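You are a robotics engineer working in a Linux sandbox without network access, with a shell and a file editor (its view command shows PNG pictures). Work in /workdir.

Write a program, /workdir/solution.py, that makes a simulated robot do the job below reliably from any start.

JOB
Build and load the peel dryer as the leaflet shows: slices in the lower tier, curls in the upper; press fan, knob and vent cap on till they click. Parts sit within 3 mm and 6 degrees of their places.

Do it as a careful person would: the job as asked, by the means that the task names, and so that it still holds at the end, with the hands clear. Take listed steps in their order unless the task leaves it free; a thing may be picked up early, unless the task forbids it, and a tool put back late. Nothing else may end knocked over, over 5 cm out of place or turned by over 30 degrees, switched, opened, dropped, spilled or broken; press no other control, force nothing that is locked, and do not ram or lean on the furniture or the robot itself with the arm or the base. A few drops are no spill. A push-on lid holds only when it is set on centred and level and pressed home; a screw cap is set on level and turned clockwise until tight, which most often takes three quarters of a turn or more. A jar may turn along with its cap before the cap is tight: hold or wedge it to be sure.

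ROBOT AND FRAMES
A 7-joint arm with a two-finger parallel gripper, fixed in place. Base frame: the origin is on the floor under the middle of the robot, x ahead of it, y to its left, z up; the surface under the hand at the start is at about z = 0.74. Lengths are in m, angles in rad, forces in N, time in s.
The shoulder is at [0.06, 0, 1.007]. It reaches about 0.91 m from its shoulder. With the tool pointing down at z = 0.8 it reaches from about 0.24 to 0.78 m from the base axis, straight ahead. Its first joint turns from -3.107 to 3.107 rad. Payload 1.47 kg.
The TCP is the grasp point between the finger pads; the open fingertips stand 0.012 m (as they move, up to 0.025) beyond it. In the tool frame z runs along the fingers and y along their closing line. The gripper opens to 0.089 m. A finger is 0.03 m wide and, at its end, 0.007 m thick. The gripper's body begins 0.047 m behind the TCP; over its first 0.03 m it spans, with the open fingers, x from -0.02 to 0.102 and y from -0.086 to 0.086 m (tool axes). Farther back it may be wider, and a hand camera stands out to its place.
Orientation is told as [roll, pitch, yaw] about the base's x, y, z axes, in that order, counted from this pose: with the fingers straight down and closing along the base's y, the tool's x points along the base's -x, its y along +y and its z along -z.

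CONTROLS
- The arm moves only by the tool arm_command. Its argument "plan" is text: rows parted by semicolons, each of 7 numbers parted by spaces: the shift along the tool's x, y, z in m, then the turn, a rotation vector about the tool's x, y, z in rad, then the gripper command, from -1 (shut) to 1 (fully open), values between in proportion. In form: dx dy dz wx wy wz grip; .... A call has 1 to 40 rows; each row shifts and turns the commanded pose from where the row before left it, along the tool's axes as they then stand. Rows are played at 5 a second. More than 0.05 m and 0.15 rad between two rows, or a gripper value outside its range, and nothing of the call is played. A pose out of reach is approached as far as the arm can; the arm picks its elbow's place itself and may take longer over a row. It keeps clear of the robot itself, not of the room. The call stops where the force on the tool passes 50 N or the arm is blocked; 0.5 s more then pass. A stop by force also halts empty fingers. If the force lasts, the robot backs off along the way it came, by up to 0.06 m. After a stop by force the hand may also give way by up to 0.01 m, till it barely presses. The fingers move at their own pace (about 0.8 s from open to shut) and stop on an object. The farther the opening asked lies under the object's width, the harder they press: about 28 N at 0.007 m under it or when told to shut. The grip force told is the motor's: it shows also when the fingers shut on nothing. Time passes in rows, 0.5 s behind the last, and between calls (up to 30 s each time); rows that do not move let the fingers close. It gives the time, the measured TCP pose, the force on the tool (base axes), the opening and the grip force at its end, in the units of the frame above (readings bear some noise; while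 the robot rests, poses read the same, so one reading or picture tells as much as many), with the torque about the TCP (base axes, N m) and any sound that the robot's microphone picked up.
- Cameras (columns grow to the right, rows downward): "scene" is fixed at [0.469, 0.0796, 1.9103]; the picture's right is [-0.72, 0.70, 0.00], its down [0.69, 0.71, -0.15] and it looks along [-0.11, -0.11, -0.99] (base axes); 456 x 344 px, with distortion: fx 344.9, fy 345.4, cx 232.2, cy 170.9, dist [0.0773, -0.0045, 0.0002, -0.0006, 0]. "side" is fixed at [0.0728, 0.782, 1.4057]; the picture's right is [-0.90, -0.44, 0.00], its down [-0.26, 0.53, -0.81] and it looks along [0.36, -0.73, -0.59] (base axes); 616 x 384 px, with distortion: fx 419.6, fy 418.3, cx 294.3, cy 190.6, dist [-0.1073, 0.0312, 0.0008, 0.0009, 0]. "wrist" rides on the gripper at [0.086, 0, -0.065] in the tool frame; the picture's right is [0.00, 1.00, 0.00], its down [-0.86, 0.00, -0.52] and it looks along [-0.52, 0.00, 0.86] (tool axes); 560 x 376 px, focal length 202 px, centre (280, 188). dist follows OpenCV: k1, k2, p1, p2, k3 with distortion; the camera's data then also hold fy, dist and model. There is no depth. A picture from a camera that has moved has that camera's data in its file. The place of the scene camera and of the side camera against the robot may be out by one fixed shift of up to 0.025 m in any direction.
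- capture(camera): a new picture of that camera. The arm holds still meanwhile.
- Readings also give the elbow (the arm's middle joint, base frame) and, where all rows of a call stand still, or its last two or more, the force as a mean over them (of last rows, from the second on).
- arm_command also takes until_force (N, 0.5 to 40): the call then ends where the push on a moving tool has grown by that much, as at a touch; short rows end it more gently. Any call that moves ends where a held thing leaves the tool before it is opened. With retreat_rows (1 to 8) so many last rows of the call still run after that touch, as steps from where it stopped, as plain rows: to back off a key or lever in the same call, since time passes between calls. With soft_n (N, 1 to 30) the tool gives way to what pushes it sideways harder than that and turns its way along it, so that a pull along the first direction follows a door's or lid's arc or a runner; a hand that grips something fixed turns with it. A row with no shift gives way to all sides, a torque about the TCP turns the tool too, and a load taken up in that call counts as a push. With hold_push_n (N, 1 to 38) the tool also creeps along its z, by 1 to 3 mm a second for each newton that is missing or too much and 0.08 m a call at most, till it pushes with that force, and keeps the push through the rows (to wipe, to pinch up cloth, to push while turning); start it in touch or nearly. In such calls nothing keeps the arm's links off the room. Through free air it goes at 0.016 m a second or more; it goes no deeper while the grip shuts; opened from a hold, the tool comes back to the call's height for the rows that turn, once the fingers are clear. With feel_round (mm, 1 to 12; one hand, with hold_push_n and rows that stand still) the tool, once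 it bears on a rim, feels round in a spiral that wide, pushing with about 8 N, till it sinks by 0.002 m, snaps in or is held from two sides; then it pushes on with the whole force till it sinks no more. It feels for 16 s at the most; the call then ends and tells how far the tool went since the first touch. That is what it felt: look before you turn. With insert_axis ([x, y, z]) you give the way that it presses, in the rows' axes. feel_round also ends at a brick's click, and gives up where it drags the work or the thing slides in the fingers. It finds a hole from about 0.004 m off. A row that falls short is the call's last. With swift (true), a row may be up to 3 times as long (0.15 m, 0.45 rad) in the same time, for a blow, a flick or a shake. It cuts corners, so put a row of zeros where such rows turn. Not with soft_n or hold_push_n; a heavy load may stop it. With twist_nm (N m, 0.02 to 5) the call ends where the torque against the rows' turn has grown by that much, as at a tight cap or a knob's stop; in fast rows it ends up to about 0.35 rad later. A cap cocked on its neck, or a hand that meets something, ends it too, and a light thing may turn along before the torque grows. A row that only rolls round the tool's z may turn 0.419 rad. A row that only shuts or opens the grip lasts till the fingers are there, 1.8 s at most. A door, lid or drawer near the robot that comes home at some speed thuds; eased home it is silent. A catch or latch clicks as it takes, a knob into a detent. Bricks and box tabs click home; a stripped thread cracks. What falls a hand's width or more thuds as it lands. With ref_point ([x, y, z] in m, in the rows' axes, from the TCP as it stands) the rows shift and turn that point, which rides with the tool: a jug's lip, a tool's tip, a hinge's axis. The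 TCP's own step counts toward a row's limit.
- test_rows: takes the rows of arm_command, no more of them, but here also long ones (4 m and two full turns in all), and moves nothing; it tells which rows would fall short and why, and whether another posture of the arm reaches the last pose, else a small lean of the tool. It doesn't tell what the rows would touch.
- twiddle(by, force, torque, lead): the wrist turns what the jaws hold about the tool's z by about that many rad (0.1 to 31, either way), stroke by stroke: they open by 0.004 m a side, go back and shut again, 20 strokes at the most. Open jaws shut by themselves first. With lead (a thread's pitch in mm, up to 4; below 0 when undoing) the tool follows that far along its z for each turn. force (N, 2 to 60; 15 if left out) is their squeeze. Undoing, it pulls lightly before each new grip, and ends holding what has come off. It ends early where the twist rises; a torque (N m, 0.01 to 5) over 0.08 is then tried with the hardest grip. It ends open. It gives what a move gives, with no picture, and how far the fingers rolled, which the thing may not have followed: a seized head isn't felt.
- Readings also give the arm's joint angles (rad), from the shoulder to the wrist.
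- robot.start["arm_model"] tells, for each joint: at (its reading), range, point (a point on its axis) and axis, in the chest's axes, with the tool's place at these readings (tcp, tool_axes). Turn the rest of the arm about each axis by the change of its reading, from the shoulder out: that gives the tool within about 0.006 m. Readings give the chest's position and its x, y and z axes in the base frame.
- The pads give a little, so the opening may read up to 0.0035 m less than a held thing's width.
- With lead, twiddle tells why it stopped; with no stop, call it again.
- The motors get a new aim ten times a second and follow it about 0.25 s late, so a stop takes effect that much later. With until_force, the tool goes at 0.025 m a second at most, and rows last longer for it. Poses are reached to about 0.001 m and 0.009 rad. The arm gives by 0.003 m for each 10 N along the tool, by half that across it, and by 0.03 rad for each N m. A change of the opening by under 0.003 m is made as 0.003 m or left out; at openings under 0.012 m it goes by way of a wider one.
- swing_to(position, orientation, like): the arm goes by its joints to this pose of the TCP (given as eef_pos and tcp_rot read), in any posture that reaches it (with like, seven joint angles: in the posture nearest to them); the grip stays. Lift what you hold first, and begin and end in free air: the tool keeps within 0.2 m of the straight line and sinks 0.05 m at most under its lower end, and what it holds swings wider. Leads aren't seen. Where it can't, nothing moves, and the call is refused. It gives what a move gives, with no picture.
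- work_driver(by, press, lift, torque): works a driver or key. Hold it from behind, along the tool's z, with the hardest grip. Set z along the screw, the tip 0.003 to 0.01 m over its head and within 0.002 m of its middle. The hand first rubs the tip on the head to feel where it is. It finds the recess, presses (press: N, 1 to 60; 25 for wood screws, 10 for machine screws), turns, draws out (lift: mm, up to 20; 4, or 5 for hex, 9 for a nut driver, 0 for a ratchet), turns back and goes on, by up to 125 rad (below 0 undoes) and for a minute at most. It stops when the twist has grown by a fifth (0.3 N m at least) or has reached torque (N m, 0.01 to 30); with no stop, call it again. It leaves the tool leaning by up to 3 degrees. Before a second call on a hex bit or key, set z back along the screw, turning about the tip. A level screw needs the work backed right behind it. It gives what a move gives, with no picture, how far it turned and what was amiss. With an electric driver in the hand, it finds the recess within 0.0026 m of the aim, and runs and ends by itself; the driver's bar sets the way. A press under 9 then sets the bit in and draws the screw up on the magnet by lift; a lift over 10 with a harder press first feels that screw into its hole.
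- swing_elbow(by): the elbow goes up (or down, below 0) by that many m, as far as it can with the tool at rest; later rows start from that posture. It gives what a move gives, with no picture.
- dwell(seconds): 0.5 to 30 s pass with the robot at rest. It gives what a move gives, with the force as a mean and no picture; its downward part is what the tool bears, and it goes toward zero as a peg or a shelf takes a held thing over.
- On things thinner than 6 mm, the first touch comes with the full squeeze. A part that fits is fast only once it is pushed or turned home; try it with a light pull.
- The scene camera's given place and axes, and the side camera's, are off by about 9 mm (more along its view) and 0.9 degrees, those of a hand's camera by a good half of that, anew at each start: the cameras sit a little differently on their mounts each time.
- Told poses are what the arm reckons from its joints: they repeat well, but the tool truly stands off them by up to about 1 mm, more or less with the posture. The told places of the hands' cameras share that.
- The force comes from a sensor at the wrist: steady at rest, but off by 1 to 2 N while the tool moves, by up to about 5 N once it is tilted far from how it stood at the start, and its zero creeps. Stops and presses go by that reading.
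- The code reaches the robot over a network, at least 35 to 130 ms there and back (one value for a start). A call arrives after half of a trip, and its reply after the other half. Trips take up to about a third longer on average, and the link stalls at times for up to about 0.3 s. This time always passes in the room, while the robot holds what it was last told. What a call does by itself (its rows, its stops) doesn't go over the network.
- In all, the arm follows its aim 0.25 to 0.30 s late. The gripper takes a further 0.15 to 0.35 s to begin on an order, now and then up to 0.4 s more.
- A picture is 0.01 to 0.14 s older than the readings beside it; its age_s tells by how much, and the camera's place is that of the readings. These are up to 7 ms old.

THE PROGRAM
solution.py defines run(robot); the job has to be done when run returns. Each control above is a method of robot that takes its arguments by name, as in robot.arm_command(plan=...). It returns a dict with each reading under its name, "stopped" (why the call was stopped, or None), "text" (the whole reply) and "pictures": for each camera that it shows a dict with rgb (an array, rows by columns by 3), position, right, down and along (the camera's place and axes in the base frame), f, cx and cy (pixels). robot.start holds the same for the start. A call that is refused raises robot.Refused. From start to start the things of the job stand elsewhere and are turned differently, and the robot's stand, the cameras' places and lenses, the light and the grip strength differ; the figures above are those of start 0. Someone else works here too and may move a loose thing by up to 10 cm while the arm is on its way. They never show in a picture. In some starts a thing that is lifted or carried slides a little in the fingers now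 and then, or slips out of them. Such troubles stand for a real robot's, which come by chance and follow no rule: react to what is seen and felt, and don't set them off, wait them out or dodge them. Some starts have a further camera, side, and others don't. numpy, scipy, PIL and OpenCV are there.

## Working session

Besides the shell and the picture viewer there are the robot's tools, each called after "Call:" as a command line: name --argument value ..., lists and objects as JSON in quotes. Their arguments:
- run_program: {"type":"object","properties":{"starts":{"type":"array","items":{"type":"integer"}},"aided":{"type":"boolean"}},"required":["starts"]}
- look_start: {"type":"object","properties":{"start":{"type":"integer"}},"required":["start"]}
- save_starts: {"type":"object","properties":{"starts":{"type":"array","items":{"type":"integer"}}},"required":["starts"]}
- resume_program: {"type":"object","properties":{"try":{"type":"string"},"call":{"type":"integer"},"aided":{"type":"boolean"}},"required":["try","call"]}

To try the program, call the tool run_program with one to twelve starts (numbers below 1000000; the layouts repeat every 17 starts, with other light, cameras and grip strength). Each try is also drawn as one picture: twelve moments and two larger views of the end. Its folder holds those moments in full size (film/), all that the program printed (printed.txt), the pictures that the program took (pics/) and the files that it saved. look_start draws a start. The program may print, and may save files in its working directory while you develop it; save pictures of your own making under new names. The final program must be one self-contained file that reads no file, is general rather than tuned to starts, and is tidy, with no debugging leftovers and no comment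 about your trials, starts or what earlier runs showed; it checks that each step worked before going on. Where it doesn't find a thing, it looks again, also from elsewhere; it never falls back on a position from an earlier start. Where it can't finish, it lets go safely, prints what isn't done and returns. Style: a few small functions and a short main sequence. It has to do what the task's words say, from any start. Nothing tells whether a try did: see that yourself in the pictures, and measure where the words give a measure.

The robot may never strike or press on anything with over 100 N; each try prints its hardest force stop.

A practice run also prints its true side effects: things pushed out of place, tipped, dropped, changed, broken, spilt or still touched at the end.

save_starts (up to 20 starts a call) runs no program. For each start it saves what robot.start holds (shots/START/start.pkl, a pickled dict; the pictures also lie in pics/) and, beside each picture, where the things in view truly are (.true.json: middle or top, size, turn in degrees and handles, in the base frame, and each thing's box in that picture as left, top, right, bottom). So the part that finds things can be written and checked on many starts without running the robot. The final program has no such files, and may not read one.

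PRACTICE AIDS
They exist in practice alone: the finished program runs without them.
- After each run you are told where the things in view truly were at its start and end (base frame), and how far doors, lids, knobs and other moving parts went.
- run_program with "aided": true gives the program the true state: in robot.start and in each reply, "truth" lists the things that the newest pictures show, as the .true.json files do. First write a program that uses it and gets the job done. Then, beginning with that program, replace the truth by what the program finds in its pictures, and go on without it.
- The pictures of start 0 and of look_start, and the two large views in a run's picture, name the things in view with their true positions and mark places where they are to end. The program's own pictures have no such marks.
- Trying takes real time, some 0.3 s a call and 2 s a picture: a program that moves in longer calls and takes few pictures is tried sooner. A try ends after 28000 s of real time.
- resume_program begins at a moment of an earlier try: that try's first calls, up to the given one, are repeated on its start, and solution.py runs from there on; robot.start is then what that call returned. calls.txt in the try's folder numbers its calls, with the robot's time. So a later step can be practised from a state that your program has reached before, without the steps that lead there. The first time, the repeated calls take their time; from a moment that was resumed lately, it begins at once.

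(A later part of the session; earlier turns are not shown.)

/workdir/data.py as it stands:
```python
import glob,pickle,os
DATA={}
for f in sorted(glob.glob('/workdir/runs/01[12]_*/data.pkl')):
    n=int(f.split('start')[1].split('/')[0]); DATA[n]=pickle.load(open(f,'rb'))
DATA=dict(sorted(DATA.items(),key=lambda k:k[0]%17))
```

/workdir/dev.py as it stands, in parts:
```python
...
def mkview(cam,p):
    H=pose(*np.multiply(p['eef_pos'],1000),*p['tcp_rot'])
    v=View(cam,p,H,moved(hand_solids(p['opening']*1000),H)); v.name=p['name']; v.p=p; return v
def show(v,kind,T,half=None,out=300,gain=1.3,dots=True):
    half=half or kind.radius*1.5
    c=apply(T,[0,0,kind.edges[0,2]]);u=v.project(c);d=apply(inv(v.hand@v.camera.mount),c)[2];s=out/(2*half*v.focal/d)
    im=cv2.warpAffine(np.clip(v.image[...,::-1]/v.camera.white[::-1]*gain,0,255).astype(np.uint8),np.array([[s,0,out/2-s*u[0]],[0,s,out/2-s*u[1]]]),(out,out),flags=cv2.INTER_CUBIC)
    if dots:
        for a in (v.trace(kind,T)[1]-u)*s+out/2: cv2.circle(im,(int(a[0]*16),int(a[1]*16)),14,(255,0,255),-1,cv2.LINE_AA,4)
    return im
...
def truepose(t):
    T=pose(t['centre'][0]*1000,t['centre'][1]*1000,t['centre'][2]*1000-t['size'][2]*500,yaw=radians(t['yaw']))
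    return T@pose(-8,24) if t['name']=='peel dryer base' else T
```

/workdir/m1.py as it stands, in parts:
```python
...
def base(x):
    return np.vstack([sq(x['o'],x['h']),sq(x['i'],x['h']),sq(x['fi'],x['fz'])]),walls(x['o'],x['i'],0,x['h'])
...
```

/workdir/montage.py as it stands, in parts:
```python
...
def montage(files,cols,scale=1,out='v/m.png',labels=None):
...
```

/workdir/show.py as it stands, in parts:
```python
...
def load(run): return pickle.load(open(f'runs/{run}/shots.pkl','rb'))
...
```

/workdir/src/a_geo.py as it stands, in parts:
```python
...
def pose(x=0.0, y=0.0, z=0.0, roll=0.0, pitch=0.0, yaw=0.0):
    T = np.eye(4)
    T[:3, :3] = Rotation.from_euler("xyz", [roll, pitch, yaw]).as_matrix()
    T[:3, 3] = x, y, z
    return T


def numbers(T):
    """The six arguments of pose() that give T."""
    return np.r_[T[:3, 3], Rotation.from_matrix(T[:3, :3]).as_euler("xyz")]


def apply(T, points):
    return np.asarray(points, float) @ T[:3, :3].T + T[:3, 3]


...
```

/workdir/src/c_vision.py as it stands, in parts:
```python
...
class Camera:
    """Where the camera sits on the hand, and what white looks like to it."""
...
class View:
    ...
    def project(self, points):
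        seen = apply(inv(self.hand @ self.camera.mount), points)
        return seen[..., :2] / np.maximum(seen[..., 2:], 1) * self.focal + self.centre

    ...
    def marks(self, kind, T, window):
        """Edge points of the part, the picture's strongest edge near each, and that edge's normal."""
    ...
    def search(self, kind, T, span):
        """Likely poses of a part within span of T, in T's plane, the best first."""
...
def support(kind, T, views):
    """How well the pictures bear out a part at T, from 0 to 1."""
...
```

View /workdir/start0/pics/000_scene.png

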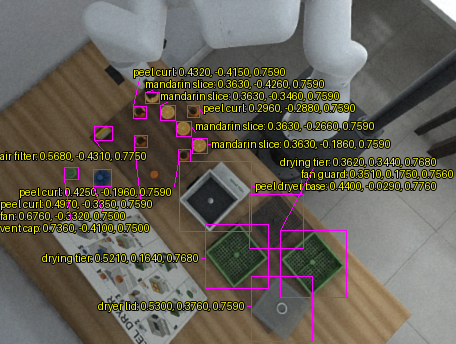

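```bash
cd /workdir; cat t.py; cat montage.py; ls runs; ls v; python -c "
from data import *
log,truth=DATA[0]
for t in truth: print(t)
print([p['name'] for p in log]); print({k:v for k,v in log[0].items() if k!='rgb'})
"
```

```text
from dev import *
from data import *
for n,(L,TR) in DATA.items():
    cam=Camera();V=[mkview(cam,p) for p in L];B=truepose([t for t in TR if t['name']=='peel dryer base'][0])
    t=time.time();v=V[0];C=v.search(BASE,pose(*v.hand[:2,3],TABLE),520);t1=time.time()
    F=[fit(BASE,c,[v],[9,9,15,.02,.02,.1]) for c in C]
    print(n,[(round(apart(f,B)),round(support(BASE,f,[v]),2)) for f in F],round(t1-t,1),round(time.time()-t1,2))
import sys,cv2,numpy as np
def montage(files,cols,scale=1,out='v/m.png',labels=None):
    ims=[cv2.imread(f) if isinstance(f,str) else f for f in files]
    h=max(i.shape[0] for i in ims);w=max(i.shape[1] for i in ims)
    rows=(len(ims)+cols-1)//cols
    M=np.zeros((int(h*scale)*rows,int(w*scale)*cols,3),np.uint8)
    for k,i in enumerate(ims):
        i=cv2.resize(i,(int(i.shape[1]*scale),int(i.shape[0]*scale)),interpolation=cv2.INTER_CUBIC if scale>1 else cv2.INTER_AREA)
        if labels: cv2.putText(i,str(labels[k]),(4,14),0,0.5,(0,255,255),1)
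        r,c=divmod(k,cols)
        M[r*int(h*scale):r*int(h*scale)+i.shape[0],c*int(w*scale):c*int(w*scale)+i.shape[1]]=i
    cv2.imwrite(out,M)
if __name__=='__main__':
    montage(sys.argv[4:],int(sys.argv[2]),float(sys.argv[3]),sys.argv[1],[f[-22:] for f in sys.argv[4:]])
002_start0
003_start0
004_start0
005_start0
006_start0
007_start0
008_start0
009_start0
010_start0
011_start0
011_start1
011_start2
011_start3
011_start4
011_start5
011_start6
011_start7
011_start8
012_start10
012_start11
012_start12
012_start13
012_start14
012_start15
012_start16
012_start17
012_start19
012_start20
012_start23
012_start9
a.png
b.png
c.pngTraceback (most recent call last):
  File "<string>", line 3, in <module>
    log,truth=DATA[0]
              ~~~~^^^
KeyError: 0
```

```bash
cd /workdir; python -c "
from data import *
print(list(DATA))
log,truth=DATA[17]
for t in truth: print({k:t[k] for k in t if k!='box'})
print([p['name'] for p in log]); print({k:v for k,v in log[0].items() if k!='rgb'})
import pickle
s=pickle.load(open('shots/0/start.pkl','rb')); print(s['text']); print(s['arm_model'])
"
```

```text
[17, 1, 19, 20, 4, 5, 23, 7, 8, 9, 10, 11, 12, 13, 14, 15, 16]
{'name': 'peel dryer base', 'centre': [0.44, -0.029, 0.776], 'size': [0.156, 0.188, 0.072], 'yaw': -88.0, 'tilt': 0, 'foot_top_z': [0.74, 0.812]}
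{'name': 'air filter', 'centre': [0.568, -0.431, 0.775], 'size': [0.008, 0.05, 0.054], 'yaw': -90.0, 'tilt': 0, 'foot_top_z': [0.748, 0.802]}
{'name': 'fan guard', 'centre': [0.351, 0.175, 0.756], 'size': [0.126, 0.126, 0.016], 'yaw': -94.0, 'tilt': 0, 'foot_top_z': [0.748, 0.764]}
{'name': 'drying tier', 'centre': [0.362, 0.344, 0.768], 'size': [0.14, 0.14, 0.04], 'yaw': -94.0, 'tilt': 0, 'foot_top_z': [0.748, 0.788]}
{'name': 'mandarin slice', 'centre': [0.363, -0.186, 0.759], 'size': [0.05, 0.05, 0.008], 'yaw': -90.0, 'tilt': 0, 'foot_top_z': [0.755, 0.763]}
{'name': 'mandarin slice', 'centre': [0.363, -0.266, 0.759], 'size': [0.05, 0.05, 0.008], 'yaw': -90.0, 'tilt': 0, 'foot_top_z': [0.755, 0.763]}
{'name': 'mandarin slice', 'centre': [0.363, -0.346, 0.759], 'size': [0.05, 0.05, 0.008], 'yaw': -90.0, 'tilt': 0, 'foot_top_z': [0.755, 0.763]}
{'name': 'mandarin slice', 'centre': [0.363, -0.426, 0.759], 'size': [0.05, 0.05, 0.008], 'yaw': -90.0, 'tilt': 0, 'foot_top_z': [0.755, 0.763]}
{'name': 'drying tier', 'centre': [0.521, 0.164, 0.768], 'size': [0.14, 0.14, 0.04], 'yaw': -94.0, 'tilt': 0, 'foot_top_z': [0.748, 0.788]}
{'name': 'peel curl', 'centre': [0.426, -0.196, 0.759], 'size': [0.039, 0.04, 0.021], 'yaw': -1.0, 'tilt': 0, 'foot_top_z': [0.748, 0.769]}
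{'name': 'peel curl', 'centre': [0.296, -0.288, 0.759], 'size': [0.039, 0.04, 0.021], 'yaw': 116.0, 'tilt': 0, 'foot_top_z': [0.748, 0.769]}
{'name': 'peel curl', 'centre': [0.497, -0.335, 0.759], 'size': [0.039, 0.04, 0.021], 'yaw': -44.0, 'tilt': 0, 'foot_top_z': [0.748, 0.769]}
{'name': 'peel curl', 'centre': [0.432, -0.415, 0.759], 'size': [0.039, 0.04, 0.021], 'yaw': -52.0, 'tilt': 0, 'foot_top_z': [0.748, 0.769]}
{'name': 'dryer lid', 'centre': [0.53, 0.377, 0.759], 'size': [0.14, 0.14, 0.022], 'yaw': 8.0, 'tilt': 0, 'foot_top_z': [0.748, 0.77]}
{'name': 'fan', 'centre': [0.676, -0.332, 0.75], 'size': [0.058, 0.058, 0.021], 'yaw': 19.0, 'tilt': 0, 'foot_top_z': [0.74, 0.761]}
{'name': 'vent cap', 'centre': [0.736, -0.41, 0.75], 'size': [0.038, 0.038, 0.02], 'yaw': 69.0, 'tilt': 0, 'foot_top_z': [0.74, 0.76]}
['first', 'cal', 'cal', 'cal', 'cal', 'survey', 'survey', 'survey', 'survey', 'survey', 'air filter', 'fan guard', 'drying tier', 'mandarin slice', 'peel curl', 'dryer lid', 'fan', 'vent cap']
{'position': array([ 0.4729, -0.1512,  1.2141]), 'right': array([-0.3048, -0.9524, -0.001 ]), 'down': array([-0.9137,  0.2921,  0.2827]), 'along': array([-0.269 ,  0.0871, -0.9592]), 'f': 201.8, 'cx': 280.0, 'cy': 188.0, 'age_s': 0.034, 'name': 'first', 'eef_pos': [0.4096, -0.1302, 1.1297], 'tcp_rot': [0.0, 0.26, 2.831], 'opening': 0.0888}
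time: 0.0
eef_pos: [0.3819, -0.36, 1.0241]
tcp_rot: [0.0, 0.0, 0.0]
force: [0.0, 0.0, 0.0]
torque: [0.0, 0.0, 0.0]
opening: 0.089
grasp_force: 0.0
joint angles: [-0.806, 0.016, -0.035, 1.859, 0.0, 1.267, 2.3]
elbow: [0.098, -0.042, 1.2988]
chest position: [0.0001, -0.0001, 1.0068]
chest axes: [[1.0, 0.0, 0.0], [0.0, 1.0, 0.0], [0.0, 0.0, 1.0]]
{'at': [-0.80687, 0.01518, -0.03438, 1.85895, 0.00035, 1.26711, 2.30017], 'range': [[-3.05433, 3.05433], [-2.02458, 2.05949], [-3.05433, 3.05433], [-0.05236, 3.15905], [-3.05433, 3.05433], [-1.65806, 3.10669], [-3.05433, 3.05433]], 'point': [[0.06, 0.0, 0.0], [0.06, 0.0, 0.0], [0.0631, -0.0032, 0.293], [0.0981, -0.0424, 0.2922], [0.3313, -0.3033, 0.2638], [0.3313, -0.3033, 0.2638], [0.382, -0.36, 0.1668]], 'axis': [[0.0, 0.0, 1.0], [0.7221, 0.6918, 0.0], [0.0106, -0.011, 0.9999], [0.7455, 0.6665, -0.0005], [0.6359, -0.7116, -0.2989], [0.7456, 0.6664, -0.0001], [0.0001, -0.0003, -1.0]], 'slides': [False, False, False, False, False, False, False], 'tcp': [0.382, -0.36, 0.017], 'tool_axes': [[-1.0, 0.0001, -0.0001], [0.0001, 1.0, -0.0003], [0.0001, -0.0003, -1.0]]}
```

```bash
cd /workdir; cat > t.py <<'E'
from dev import *
from data import *
L,TR=DATA[17]
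montage([p['rgb'][...,::-1] for p in L[:10]]+[L[-1]['rgb'][...,::-1],L[-2]['rgb'][...,::-1]],3,1,'v/a.png',[p['name'] for p in L[:10]]+['','',''])
E
python t.py
```

```text
(no output)
```

View /workdir/v/a.png

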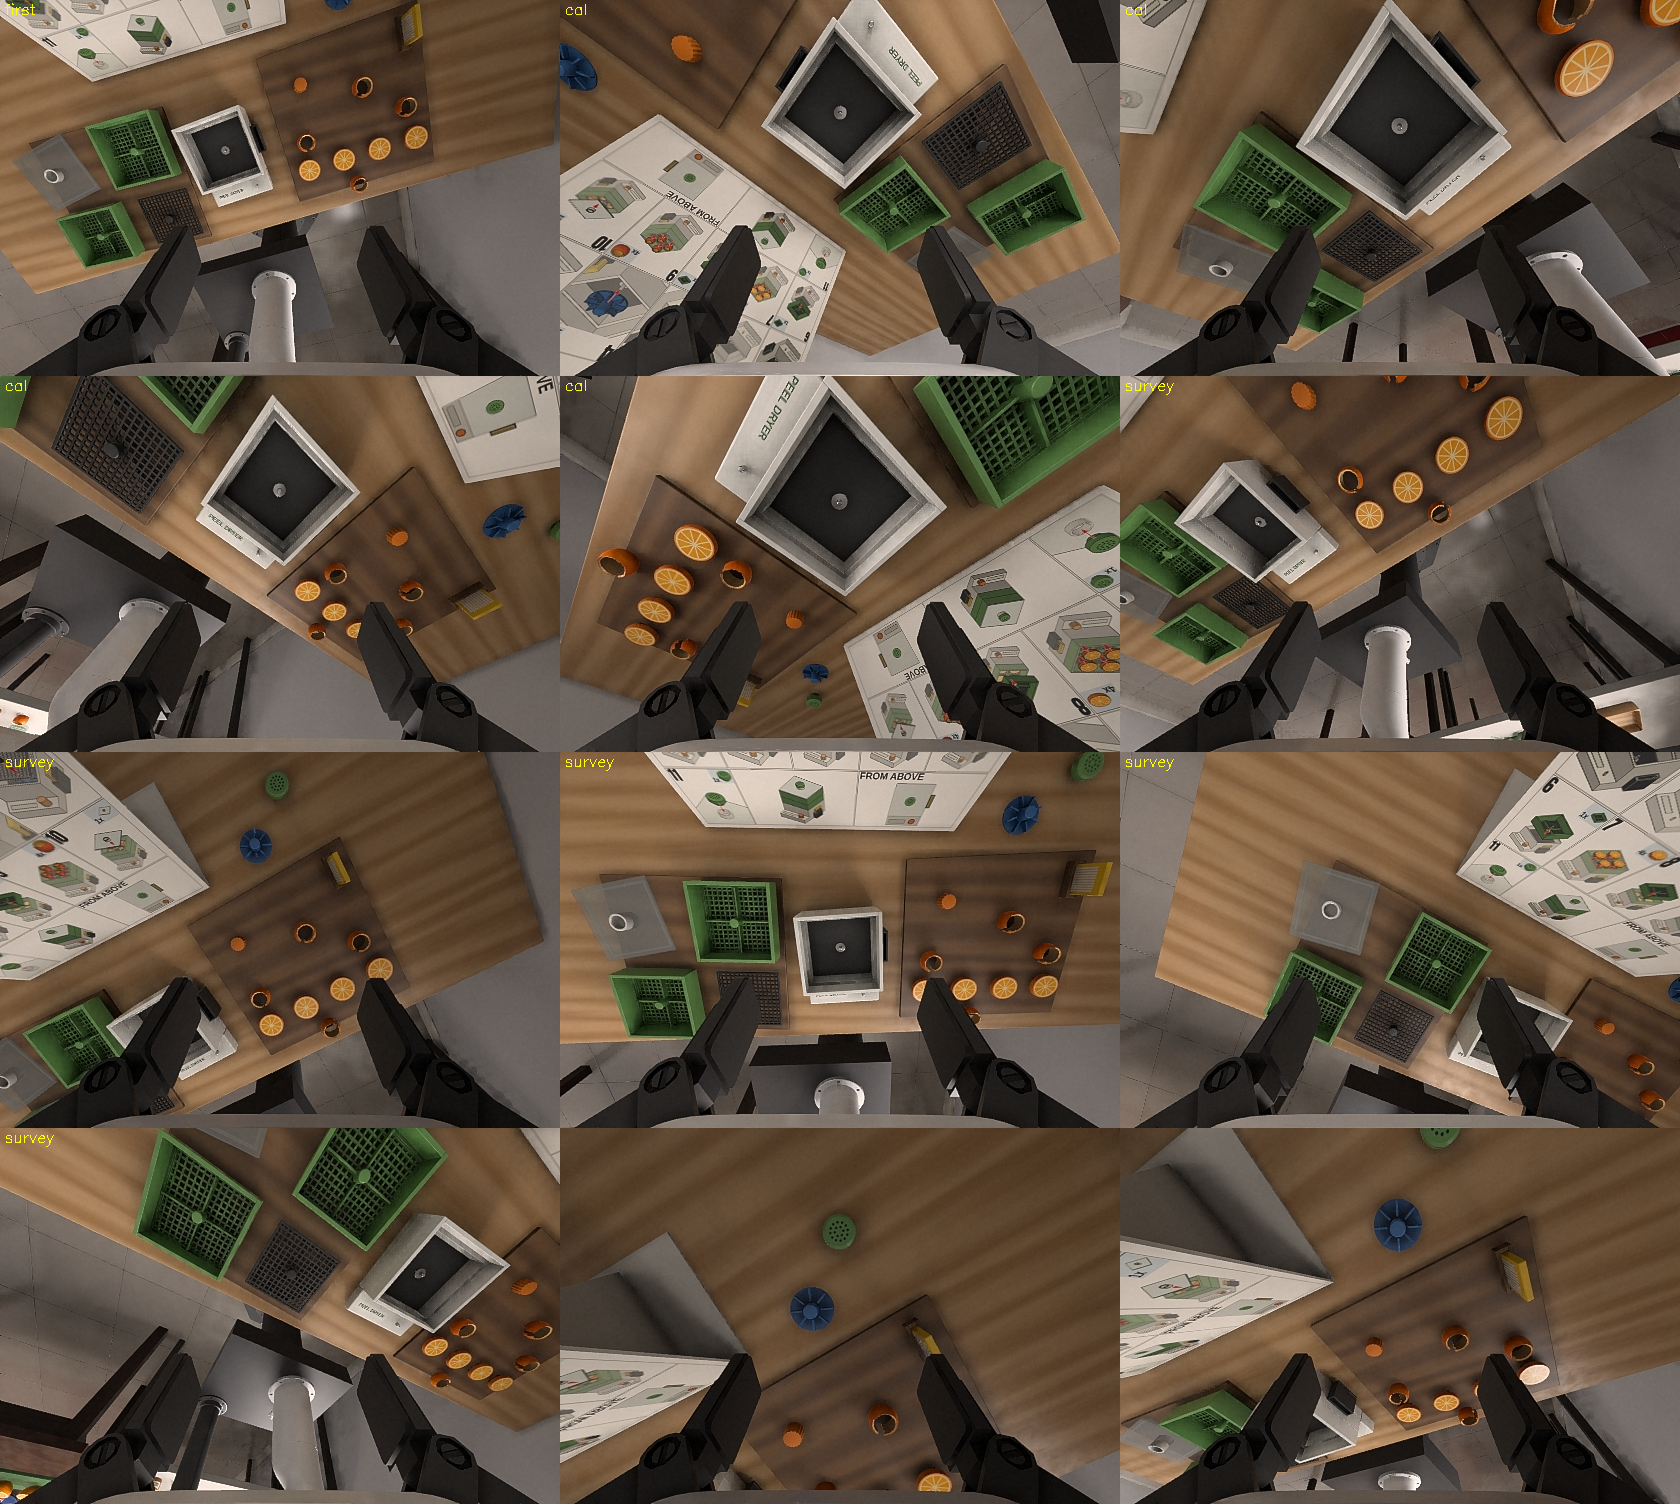

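```bash
cd /workdir; cat > t.py <<'E'
from dev import *
from data import *
for n,(L,TR) in DATA.items():
    p=L[1]; print(n,p['rgb'].shape,{k:v for k,v in p.items() if k in('f','fy','cx','cy','dist','model')}, [k for k in p if k not in ('f','cx','cy','rgb','position','right','down','along','age_s','name','eef_pos','tcp_rot','opening')])
    out=[]
    for p in L[:6]:
        H=pose(*np.multiply(p['eef_pos'],1000),*p['tcp_rot']); C=np.eye(4); C[:3,:3]=np.c_[p['right'],p['down'],p['along']]; C[:3,3]=p['position']*1000
        out.append(numbers(inv(Camera().mount)@inv(H)@C)*[1,1,1,57.3,57.3,57.3])
    if n in (17,1): print(np.round(out,2))
E
python t.py
```

```text
17 (376, 560, 3) {'f': 201.8, 'cx': 280.0, 'cy': 188.0} []
[[ 0.65  0.16  0.13 -0.17 -0.04 -0.06]
 [-0.33 -0.28 -0.08  0.1   0.21  0.09]
 [ 0.79 -0.31 -0.11 -0.24 -0.03  0.04]
 [ 0.54  0.63  0.64  0.03 -0.19 -0.03]
 [-0.58  0.21  0.39  0.15 -0.01  0.01]
 [ 0.5  -0.04  0.01 -0.19  0.06 -0.03]]
1 (376, 560, 3) {'f': 201.8, 'cx': 280.0, 'cy': 188.0} []
[[-0.7   0.99  0.2   0.03  0.06 -0.06]
 [ 0.59 -0.08  0.13 -0.05  0.02  0.  ]
 [-0.32  0.66  0.54  0.02 -0.08  0.07]
 [-0.51 -0.37  0.02  0.06  0.01  0.08]
 [ 0.42 -0.66 -0.49 -0.08  0.07  0.09]
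 [-0.65  1.14  0.65  0.08 -0.03 -0.07]]
19 (376, 560, 3) {'f': 201.8, 'cx': 280.0, 'cy': 188.0} []
20 (376, 560, 3) {'f': 201.8, 'cx': 280.0, 'cy': 188.0} []
4 (376, 560, 3) {'f': 201.8, 'cx': 280.0, 'cy': 188.0} []
5 (376, 560, 3) {'f': 201.8, 'cx': 280.0, 'cy': 188.0} []
23 (376, 560, 3) {'f': 201.8, 'cx': 280.0, 'cy': 188.0} []
7 (376, 560, 3) {'f': 201.8, 'cx': 280.0, 'cy': 188.0} []
8 (376, 560, 3) {'f': 201.8, 'cx': 280.0, 'cy': 188.0} []
9 (376, 560, 3) {'f': 201.8, 'cx': 280.0, 'cy': 188.0} []
10 (376, 560, 3) {'f': 201.8, 'cx': 280.0, 'cy': 188.0} []
11 (376, 560, 3) {'f': 201.8, 'cx': 280.0, 'cy': 188.0} []
12 (376, 560, 3) {'f': 201.8, 'cx': 280.0, 'cy': 188.0} []
13 (376, 560, 3) {'f': 201.8, 'cx': 280.0, 'cy': 188.0} []
14 (376, 560, 3) {'f': 201.8, 'cx': 280.0, 'cy': 188.0} []
15 (376, 560, 3) {'f': 201.8, 'cx': 280.0, 'cy': 188.0} []
16 (376, 560, 3) {'f': 201.8, 'cx': 280.0, 'cy': 188.0} []
```

```bash
cd /workdir; cat > t.py <<'E'
from dev import *
from data import *
def rot6(T): return np.r_[T[:3,3],Rotation.from_matrix(T[:3,:3]).as_rotvec()]
def calibrate(cam,views,base,free_f=False):
    nominal=cam.mount; 
    seen=[]
    for v in views:
        C=[fit(BASE,c,[v],[9,9,15,.03,.03,.1]) for c in v.search(BASE,base,40)[:1]]
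        T=C[0]; T=T@pose(yaw=-np.round(numbers(inv(base)@T)[5]/(pi/2))*pi/2)
        T=fit(BASE,T,[v],[9,9,15,.05,.05,.1])
        seen.append(v.marks(BASE,T,1.5))
    f0=views[0].focal
    def misses(x):
        cam.mount=nominal@pose(*x[:6]); at=base@pose(*x[6:12])
        for v in views: v.focal=f0*(1+x[12]) if free_f else f0
        return np.concatenate([((v.project(apply(at,p))-uv)*n).sum(1) for v,(p,uv,n) in zip(views,seen)]+[x[12:]])
    r=least_squares(misses,np.zeros(13),x_scale='jac')
    r=least_squares(misses,r.x,x_scale='jac',loss='cauchy',f_scale=0.4)
    m=misses(r.x)
    return r.x,base@pose(*r.x[6:12]),np.median(abs(m))*1.48
for n,(L,TR) in DATA.items():
  B=truepose([t for t in TR if t['name']=='peel dryer base'][0])
  for ff in (0,1):
    cam=Camera();V=[mkview(cam,p) for p in L]
    t=time.time()
    x,T,s=calibrate(cam,[v for v in V if v.name=='cal'],B@pose(3,-4,0,yaw=.02),ff)
    print(n,(x[:6]*[1,1,1,57.3,57.3,57.3]).round(2),round(x[12]*100,2),(numbers(inv(B)@T)*[1,1,1,57.3,57.3,57.3]).round(2),round(s,3),round(time.time()-t,1))
E
python t.py
```

```text
17 [ 0.82  2.45  3.18  0.01 -0.16  0.42] 0.0 [ 0.14 -0.4  -3.74  0.18  0.11 -0.9 ] 0.192 0.9
17 [ 0.89  2.51  3.11 -0.05 -0.19  0.47] -0.26 [ 0.14 -0.4  -3.12  0.19  0.11 -0.97] 0.192 0.8
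1 [-21.78  27.41 -40.48  -1.21   9.11 -14.76] 0.0 [-1.03  1.13 42.28  0.49  0.1  18.23] 0.51 1.0
1 [-15.86  18.64 -29.87  -1.01   6.22  -9.72] -1.62 [-0.92  1.17 32.05  0.46  0.18 12.46] 0.533 1.0
19 [-52.83  98.26 -89.09 -18.64  28.63 -65.65] 0.0 [ -0.53   0.38 128.18   0.25   0.08  69.1 ] 0.221 1.3
19 [-53.12 101.1  -92.23 -19.15  28.81 -66.57] -0.32 [ -0.53   0.39 132.96   0.25   0.08  69.93] 0.211 1.5
20 [ 31.94 -41.18  75.84  -2.11 -12.07  20.12] 0.0 [ -0.78   0.28 -84.03  -0.02  -0.48 -22.78] 0.461 0.9
20 [ 27.74 -41.98  73.22  -1.59 -10.09  16.6 ] -0.74 [ -0.86   0.27 -80.87   0.02  -0.45 -18.82] 0.476 0.9
4 [  2.1   -0.3  -11.72  -0.3    0.25  -0.73] 0.0 [-0.77 -0.06  8.62 -0.12 -0.05  0.98] 0.219 0.8
4 [  2.04  -1.17 -10.19  -0.35   0.27  -0.77] -0.25 [-0.77 -0.06  7.37 -0.13 -0.05  1.02] 0.216 0.8
5 [  11.84 -199.66  328.45   -1.15   -4.48    8.19] 0.0 [  -0.55    1.7  -382.68   -0.88   -2.23   -9.42] 0.806 0.9
5 [ -20.88 -472.11  777.69   -1.06   10.49  -16.34] 8.75 [  -0.18    0.3  -923.14   -0.33   -1.95   19.76] 0.732 0.9
23 [ -41.47  107.06 -174.09   -7.05   17.67  -32.03] 0.0 [ -0.96   1.97 207.13  -2.44  -1.19  36.46] 1.281 0.9
23 [ 10.05 -38.27  39.52   0.85  -3.34   4.92] 13.33 [  0.31   2.16 -77.52  -1.37   0.07  -6.13] 0.925 1.0
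7 [-25.49  35.67 -49.3   -2.06  11.21 -17.62] 0.0 [-0.26 -0.03 61.07  0.17  0.13 20.75] 0.25 1.0
7 [-25.79  36.16 -49.73  -2.19  11.37 -17.91] -0.37 [-0.26 -0.03 62.42  0.18  0.14 21.08] 0.247 1.1
8 [  1.78 -24.45  39.35  -0.3   -0.87   0.68] 0.0 [ -0.6    0.54 -44.92   0.11  -0.15  -1.2 ] 0.186 0.8
8 [  2.36 -20.08  32.52  -0.4   -1.17   1.2 ] -0.58 [ -0.61   0.55 -35.71   0.11  -0.14  -1.82] 0.179 0.7
9 [ -10.5  -329.5   559.57    0.09    8.77  -14.88] 0.0 [   0.64    0.96 -648.86   -0.51   -0.54   16.79] 0.854 0.8
9 [   6.33 -273.94  461.65   -1.18   -0.2    -0.12] -6.81 [   0.2     0.55 -524.81   -0.76    0.46    0.03] 0.787 0.8
10 [ -37.77 -358.63  805.15  -59.62   11.46 -156.29] 0.0 [   1.37   -1.81 -872.38    0.06    0.55  152.9 ] 0.896 0.9
10 [ -37.77 -358.64  805.17  -59.62   11.46 -156.29] 0.0 [   1.37   -1.81 -872.4     0.06    0.55  152.9 ] 0.895 0.9
11 [ 18.14  27.07 -43.74  -1.25  -7.72  13.31] 0.0 [ -0.53  -0.46  51.85   0.14   0.18 -14.84] 0.189 0.8
11 [ 18.14  27.01 -43.61  -1.27  -7.73  13.32] -0.13 [ -0.53  -0.46  51.96   0.14   0.18 -14.85] 0.188 0.8
12 [ 13.62 -57.12 100.98  -0.65  -4.92   8.59] 0.0 [  -0.55    0.46 -114.05    0.3     0.02  -10.29] 0.174 0.8
12 [ 13.48 -57.28 101.21  -0.68  -4.86   8.48] -0.18 [  -0.55    0.46 -113.98    0.31    0.02  -10.17] 0.17 0.8
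13 [  49.26  119.89 -153.48  -12.29  -24.49   50.66] 0.0 [  0.05   0.45 193.12   0.12  -0.02 -54.63] 0.194 1.6
13 [  48.35  117.56 -151.67  -11.78  -24.06   49.32] -0.26 [  0.04   0.44 190.86   0.12  -0.02 -53.34] 0.19 1.2
14 [-16.64  13.81 -34.7   -0.32   4.67  -6.89] 0.0 [-0.75  0.48 36.03  0.44  0.02  8.84] 0.506 0.9
14 [-16.62  -4.23  -4.5   -0.81   4.75  -7.14] -2.0 [-0.79  0.42  5.03  0.4   0.02  9.17] 0.419 1.1
15 [  33.5   223.44 -152.76  -57.03  -16.93 -210.86] 0.0 [  -0.02   -0.52  250.11   -0.03   -0.   -145.12] 0.328 1.4
15 [  35.84  222.31 -154.45  -56.34  -18.11 -213.44] -0.59 [   0.01   -0.54  252.07   -0.01    0.01 -142.41] 0.32 1.8
16 [ -38.42 -287.23  471.53   -6.46   15.8   -30.33] 0.0 [   1.02    1.97 -549.6    -0.08   -1.72   33.61] 1.17 1.0
16 [ -46.34 -134.29  220.     -7.81   18.21  -34.74] 3.52 [   0.1     1.49 -259.64   -1.07   -0.86   38.39] 0.907 0.9
```

```bash
cd /workdir; cat > t.py <<'E'
from dev import *
from data import *
ims=[];lab=[]
for n in (1,20,5,23,9,10):
    L,TR=DATA[n]
    B=truepose([t for t in TR if t['name']=='peel dryer base'][0])
    cam=Camera();V=[mkview(cam,p) for p in L]
    for v in V[1:5]:
        c=v.search(BASE,B@pose(3,-4,0,yaw=.02),40)[0]; c=c@pose(yaw=-np.round(numbers(inv(B)@c)[5]/(pi/2))*pi/2)
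        T=fit(BASE,c,[v],[9,9,15,.03,.03,.1])
        ims.append(show(v,BASE,T,110,330,1)); lab.append(f'{n} {support(BASE,T,[v]):.2f} {(numbers(inv(B)@T)*[1,1,1,57,57,57]).round().astype(int)}')
montage(ims,4,1,'v/a.png',lab)
E
python t.py
```

```text
(no output)
```

View /workdir/v/a.png

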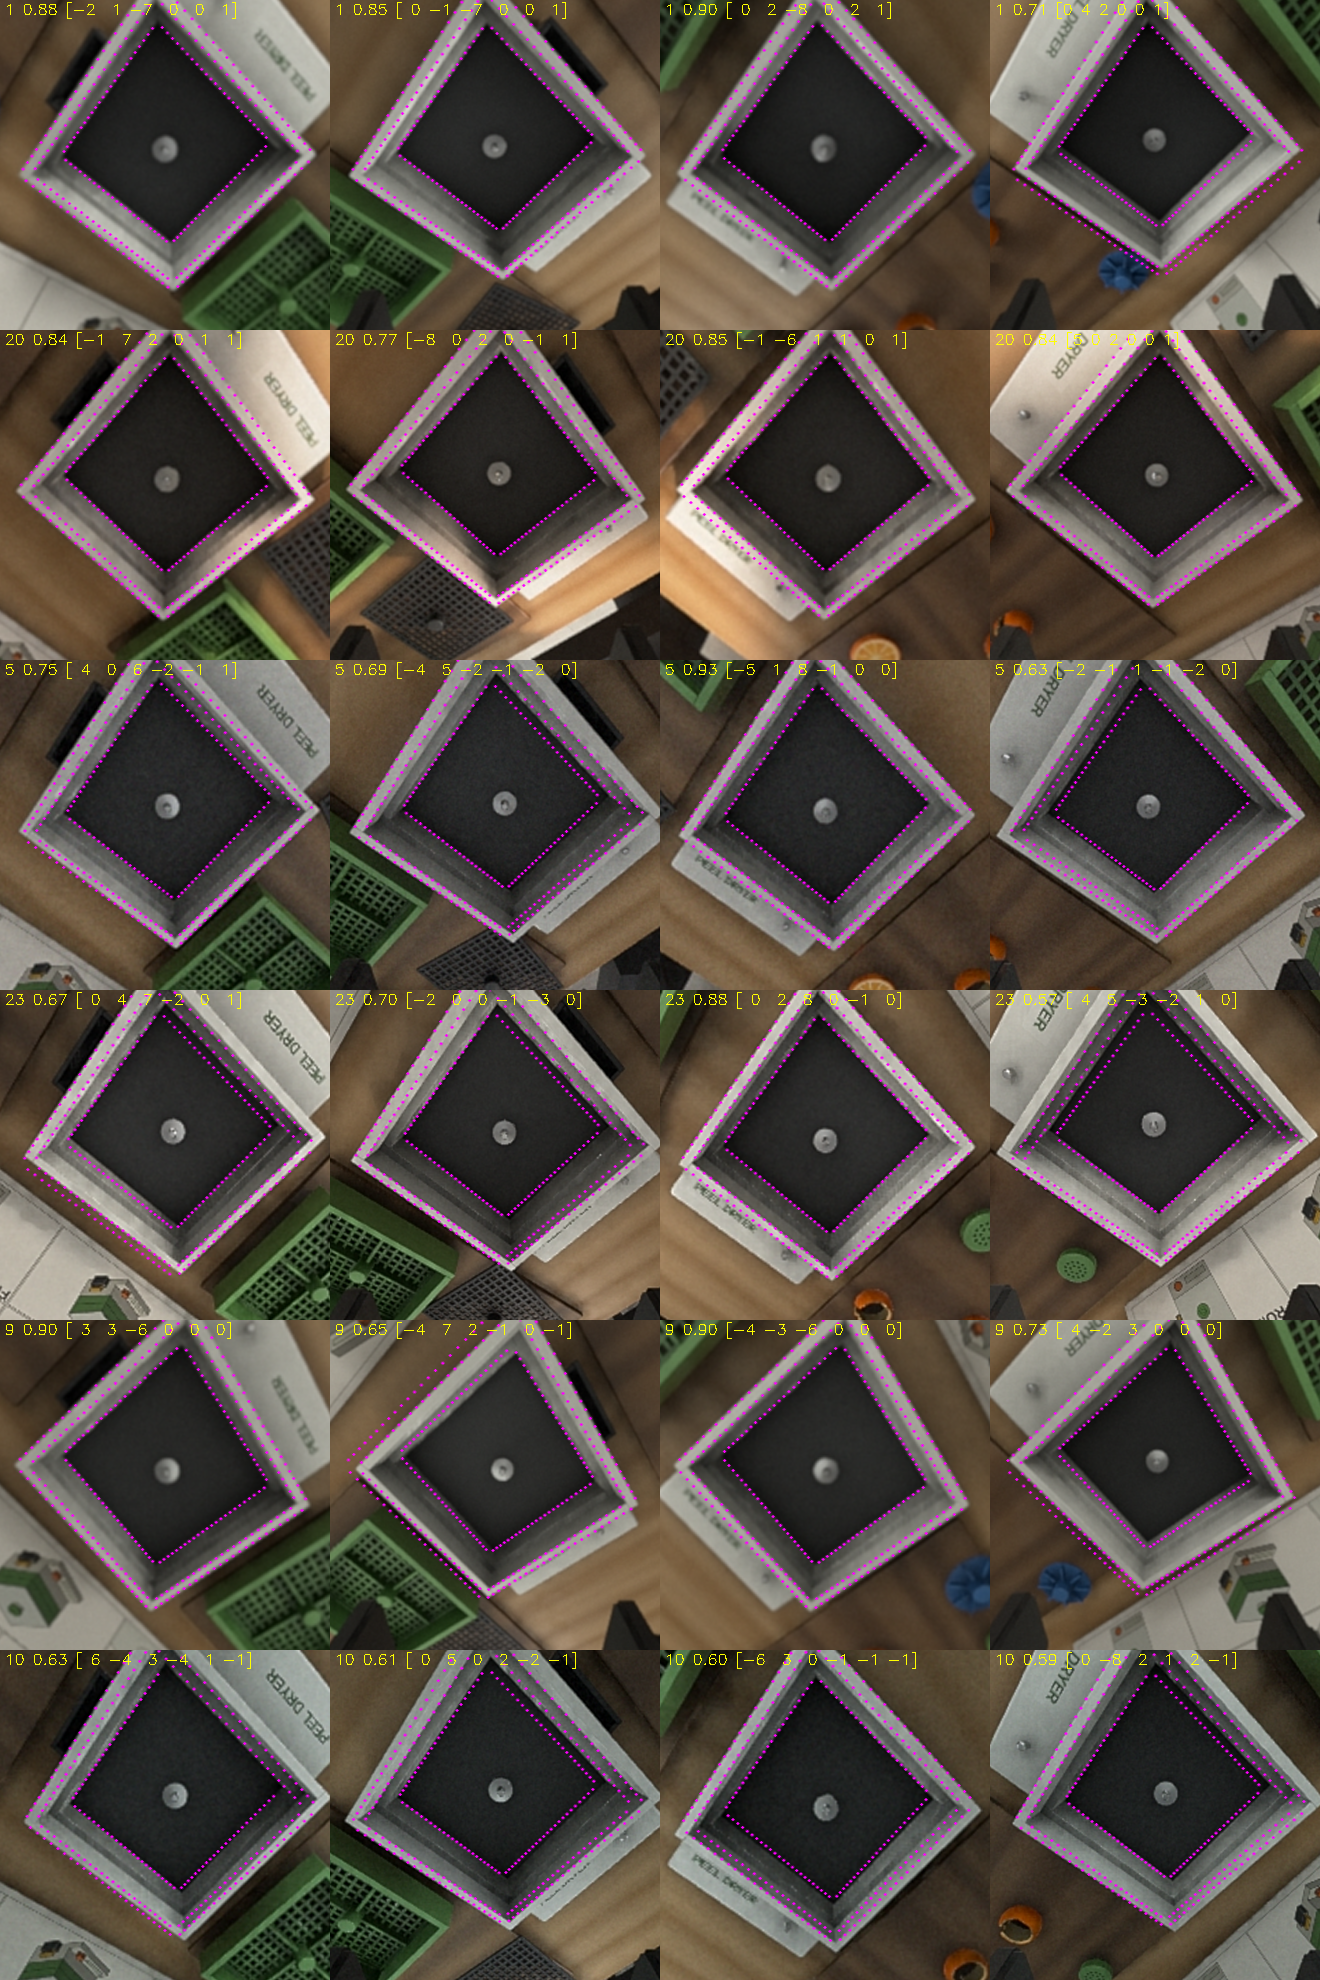

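```bash
cd /workdir; cat > t.py <<'E'
from dev import *
from data import *
def nearest_turn(T,like,period):
    return T@pose(yaw=-np.round(numbers(inv(like)@T)[5]/period)*period)
def calibrate(cam,views,base):
    nominal=cam.mount; 
    seen=[];S=[]
    for v in views:
        C=[fit(BASE,c,[v],[9,9,9,.03,.03,.1]) for dz in (-12,-6,0,6,12) for c in v.search(BASE,base@pose(z=dz),30)[:1]]
        T=max(C,key=lambda T:support(BASE,T,[v])); S.append(support(BASE,T,[v]))
        seen.append(v.marks(BASE,nearest_turn(T,base,pi/2),1.5))
    slack=np.array([5,5,5,.01,.01,.01,30,30,.05,.002,.002,.1])
    def misses(x):
        cam.mount=nominal@pose(*x[:6]); at=base@pose(*x[6:12])
        return np.concatenate([((v.project(apply(at,p))-uv)*n).sum(1) for v,(p,uv,n) in zip(views,seen)]+[x/slack])
    r=least_squares(misses,np.zeros(12),x_scale='jac')
    m=misses(r.x)
    return r.x,base@pose(*r.x[6:12]),[np.median(abs(((v.project(apply(base@pose(*r.x[6:12]),p))-uv)*n).sum(1)))*1.48 for v,(p,uv,n) in zip(views,seen)],S
CAL={}
for n,(L,TR) in DATA.items():
    B=truepose([t for t in TR if t['name']=='peel dryer base'][0])
    cam=Camera();V=[mkview(cam,p) for p in L]
    t=time.time()
    x,T,s,S=calibrate(cam,V[:5]+V[7:8],B@pose(3,-4,0,yaw=.02))
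    CAL[n]=cam.mount,T
    print(n,(x[:6]*[1,1,1,57.3,57.3,57.3]).round(2),(numbers(inv(B)@T)*[1,1,1,57.3,57.3,57.3]).round(2),np.round(s,2),np.round(S,2),round(time.time()-t,1))
pickle.dump(CAL,open('cal.pkl','wb'))
E
python t.py
```

```text
17 [ 0.8   4.04 -0.08 -0.05  0.1  -0.33] [ 0.2  -0.39  0.    0.18  0.06 -0.14] [0.31 0.15 0.27 0.17 0.31 0.25] [0.9  0.92 0.88 0.89 0.92 0.95] 5.0
1 [-2.18  0.88 -6.75 -0.46 -0.16  0.77] [-0.63  1.01  0.03  0.06  0.13  0.22] [0.51 0.56 0.52 0.56 0.58 0.58] [0.81 0.88 0.85 0.9  0.89 0.88] 5.4
19 [ 3.12  1.01  2.63 -0.09 -0.52  0.41] [ 0.05  0.18 -0.   -0.    0.3  -0.3 ] [0.76 0.39 0.34 0.17 0.3  0.34] [0.78 0.92 0.87 0.89 0.9  0.94] 5.2
20 [ 6.25 -4.35 -0.26  0.07 -0.19  0.03] [-1.22  0.07 -0.01  0.1  -0.17  0.46] [0.47 0.62 0.5  0.64 0.48 0.4 ] [0.9  0.84 0.77 0.85 0.84 0.84] 5.5
4 [ 2.85 -4.09 -4.22 -0.14 -0.03 -0.31] [-0.77 -0.06 -0.01 -0.11 -0.03  0.45] [0.19 0.31 0.27 0.27 0.23 0.28] [0.92 0.87 0.86 0.93 0.9  0.95] 5.3
5 [-1.07  1.2   9.31  0.41  0.9  -0.05] [-0.31  0.2   0.    0.02 -0.04  0.49] [0.21 0.23 0.26 0.32 0.27 0.28] [0.93 0.92 0.87 0.93 0.92 0.96] 5.4
23 [-0.43 -1.13  8.28  0.35 -0.24  0.19] [-0.01 -0.04  0.01 -0.08 -0.02  0.04] [0.26 0.23 0.24 0.2  0.3  0.26] [0.86 0.89 0.84 0.88 0.89 0.93] 5.7
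7 [-2.88 -0.64  0.17 -0.46  0.4   0.51] [-0.06 -0.04  0.01  0.1   0.05 -0.25] [0.37 0.3  0.29 0.42 0.26 0.31] [0.87 0.92 0.88 0.91 0.92 0.94] 5.2
8 [ 0.66 -0.5   0.96 -0.11 -0.24 -0.5 ] [-0.68  0.41 -0.01  0.05 -0.15  0.14] [0.17 0.17 0.2  0.23 0.21 0.21] [0.93 0.95 0.94 0.96 0.95 0.98] 5.6
9 [ 4.3   4.84 -4.26  0.2   0.01  0.04] [-0.13  0.19  0.    0.01  0.04 -0.48] [0.41 0.34 0.33 0.4  0.41 0.38] [0.94 0.9  0.85 0.9  0.89 0.91] 5.5
10 [-0.32  1.92 13.52  0.23  0.63 -0.59] [ 0.14 -1.34  0.   -0.04  0.08  0.05] [0.28 0.31 0.25 0.22 0.29 0.21] [0.88 0.86 0.82 0.9  0.87 0.95] 5.1
11 [ 1.96 -2.06 -0.66 -0.34 -0.03  0.23] [-0.4  -0.64  0.    0.08  0.12  0.3 ] [0.17 0.17 0.28 0.31 0.25 0.2 ] [0.82 0.9  0.85 0.9  0.9  0.91] 5.3
12 [ 3.72  0.52  2.72 -0.25  0.12  0.13] [-0.47  0.23  0.01  0.22  0.01 -0.47] [0.28 0.33 0.18 0.33 0.37 0.18] [0.96 0.94 0.88 0.95 0.91 0.96] 5.2
13 [-2.81 -0.53 -0.71 -0.19  0.37  0.59] [-0.2  -0.02 -0.    0.01 -0.   -0.18] [0.19 0.31 0.24 0.43 0.24 0.19] [0.94 0.94 0.9  0.95 0.95 0.96] 5.2
14 [-5.63 -6.48 -4.66 -0.11  0.17  0.24] [-0.71  0.23  0.01  0.1  -0.01  0.42] [0.52 0.52 0.57 0.57 0.54 0.4 ] [0.83 0.9  0.88 0.88 0.87 0.88] 5.5
15 [ 0.12 -2.41  3.35  0.23  0.4   0.22] [-0.18 -0.17  0.01  0.13  0.11  0.11] [0.36 0.27 0.3  0.23 0.38 0.32] [0.91 0.91 0.87 0.94 0.91 0.91] 5.8
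16 [ -0.6   -1.32 -12.47   0.3   -0.03   0.14] [ 0.4   0.27 -0.    0.06  0.14 -0.42] [0.44 0.52 0.41 0.6  0.46 0.38] [0.81 0.86 0.8  0.91 0.85 0.87] 5.6
```

```bash
cd /workdir; cat > t2.py <<'E'
from dev import *
from data import *
CAL=pickle.load(open('cal.pkl','rb'))
for n,(L,TR) in DATA.items():
    cam=Camera(); cam.mount,T=CAL[n]; V=[mkview(cam,p) for p in L[1:5]]
    out=[]
    for g in (1,2.2):
        R=[[],[],[]]
        for v in V:
            v.image=255*(v.p['rgb'].astype(np.float32)/255)**g
            p,uv,nn=v.marks(BASE,T,1.5)
            r=((uv-v.project(apply(T,p)))*nn).sum(1)
            h=np.abs(p[:,:2]).max(1)
            for k,hh in enumerate((70,64,58)): R[k]+=list(r[abs(h-hh)<.1])
        out.append(' '.join(f'{np.median(r):5.2f}/{np.std(r):.2f}' for r in R))
    print(n,' | '.join(out))
E
python t2.py
```

```text
17  0.02/0.23 -0.16/0.42  0.12/0.18 |  0.09/0.24 -0.20/0.39  0.02/0.26
1 -0.31/0.25  0.02/0.63  0.40/0.28 | -0.00/0.26 -0.16/0.57 -0.04/0.34
19  0.01/0.28  0.03/0.41  0.21/0.27 |  0.11/0.27 -0.03/0.43  0.05/0.34
20 -0.33/0.51  0.27/0.65  0.32/0.33 | -0.03/0.54  0.12/0.63 -0.06/0.36
4 -0.05/0.21 -0.03/0.54  0.13/0.18 |  0.03/0.20 -0.09/0.53  0.04/0.25
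5 -0.11/0.26  0.00/0.26  0.17/0.25 |  0.07/0.23 -0.08/0.27 -0.04/0.36
23 -0.06/0.26 -0.06/0.36  0.15/0.24 |  0.05/0.23 -0.13/0.36 -0.01/0.29
7 -0.01/0.30 -0.16/0.40  0.21/0.27 |  0.10/0.29 -0.22/0.37  0.04/0.34
8 -0.06/0.20 -0.01/0.28  0.12/0.18 |  0.07/0.14 -0.10/0.28 -0.01/0.19
9 -0.28/0.27  0.13/0.33  0.26/0.26 |  0.02/0.18 -0.06/0.43 -0.08/0.34
10 -0.09/0.28 -0.03/0.39  0.21/0.15 |  0.05/0.29 -0.10/0.38  0.00/0.20
11  0.01/0.25 -0.11/0.44  0.10/0.22 |  0.08/0.25 -0.14/0.42  0.00/0.29
12  0.14/0.25 -0.20/0.46  0.13/0.21 |  0.19/0.25 -0.25/0.43  0.06/0.29
13 -0.11/0.26  0.00/0.33  0.14/0.31 |  0.08/0.25 -0.08/0.31 -0.05/0.39
14 -0.52/0.36  0.19/0.48  0.32/0.21 | -0.20/0.29 -0.02/0.47 -0.07/0.24
15 -0.08/0.22 -0.05/0.49  0.26/0.20 |  0.07/0.23 -0.16/0.46 -0.00/0.28
16 -0.29/0.29  0.21/0.56  0.39/0.28 | -0.02/0.27 -0.01/0.56  0.03/0.31
```

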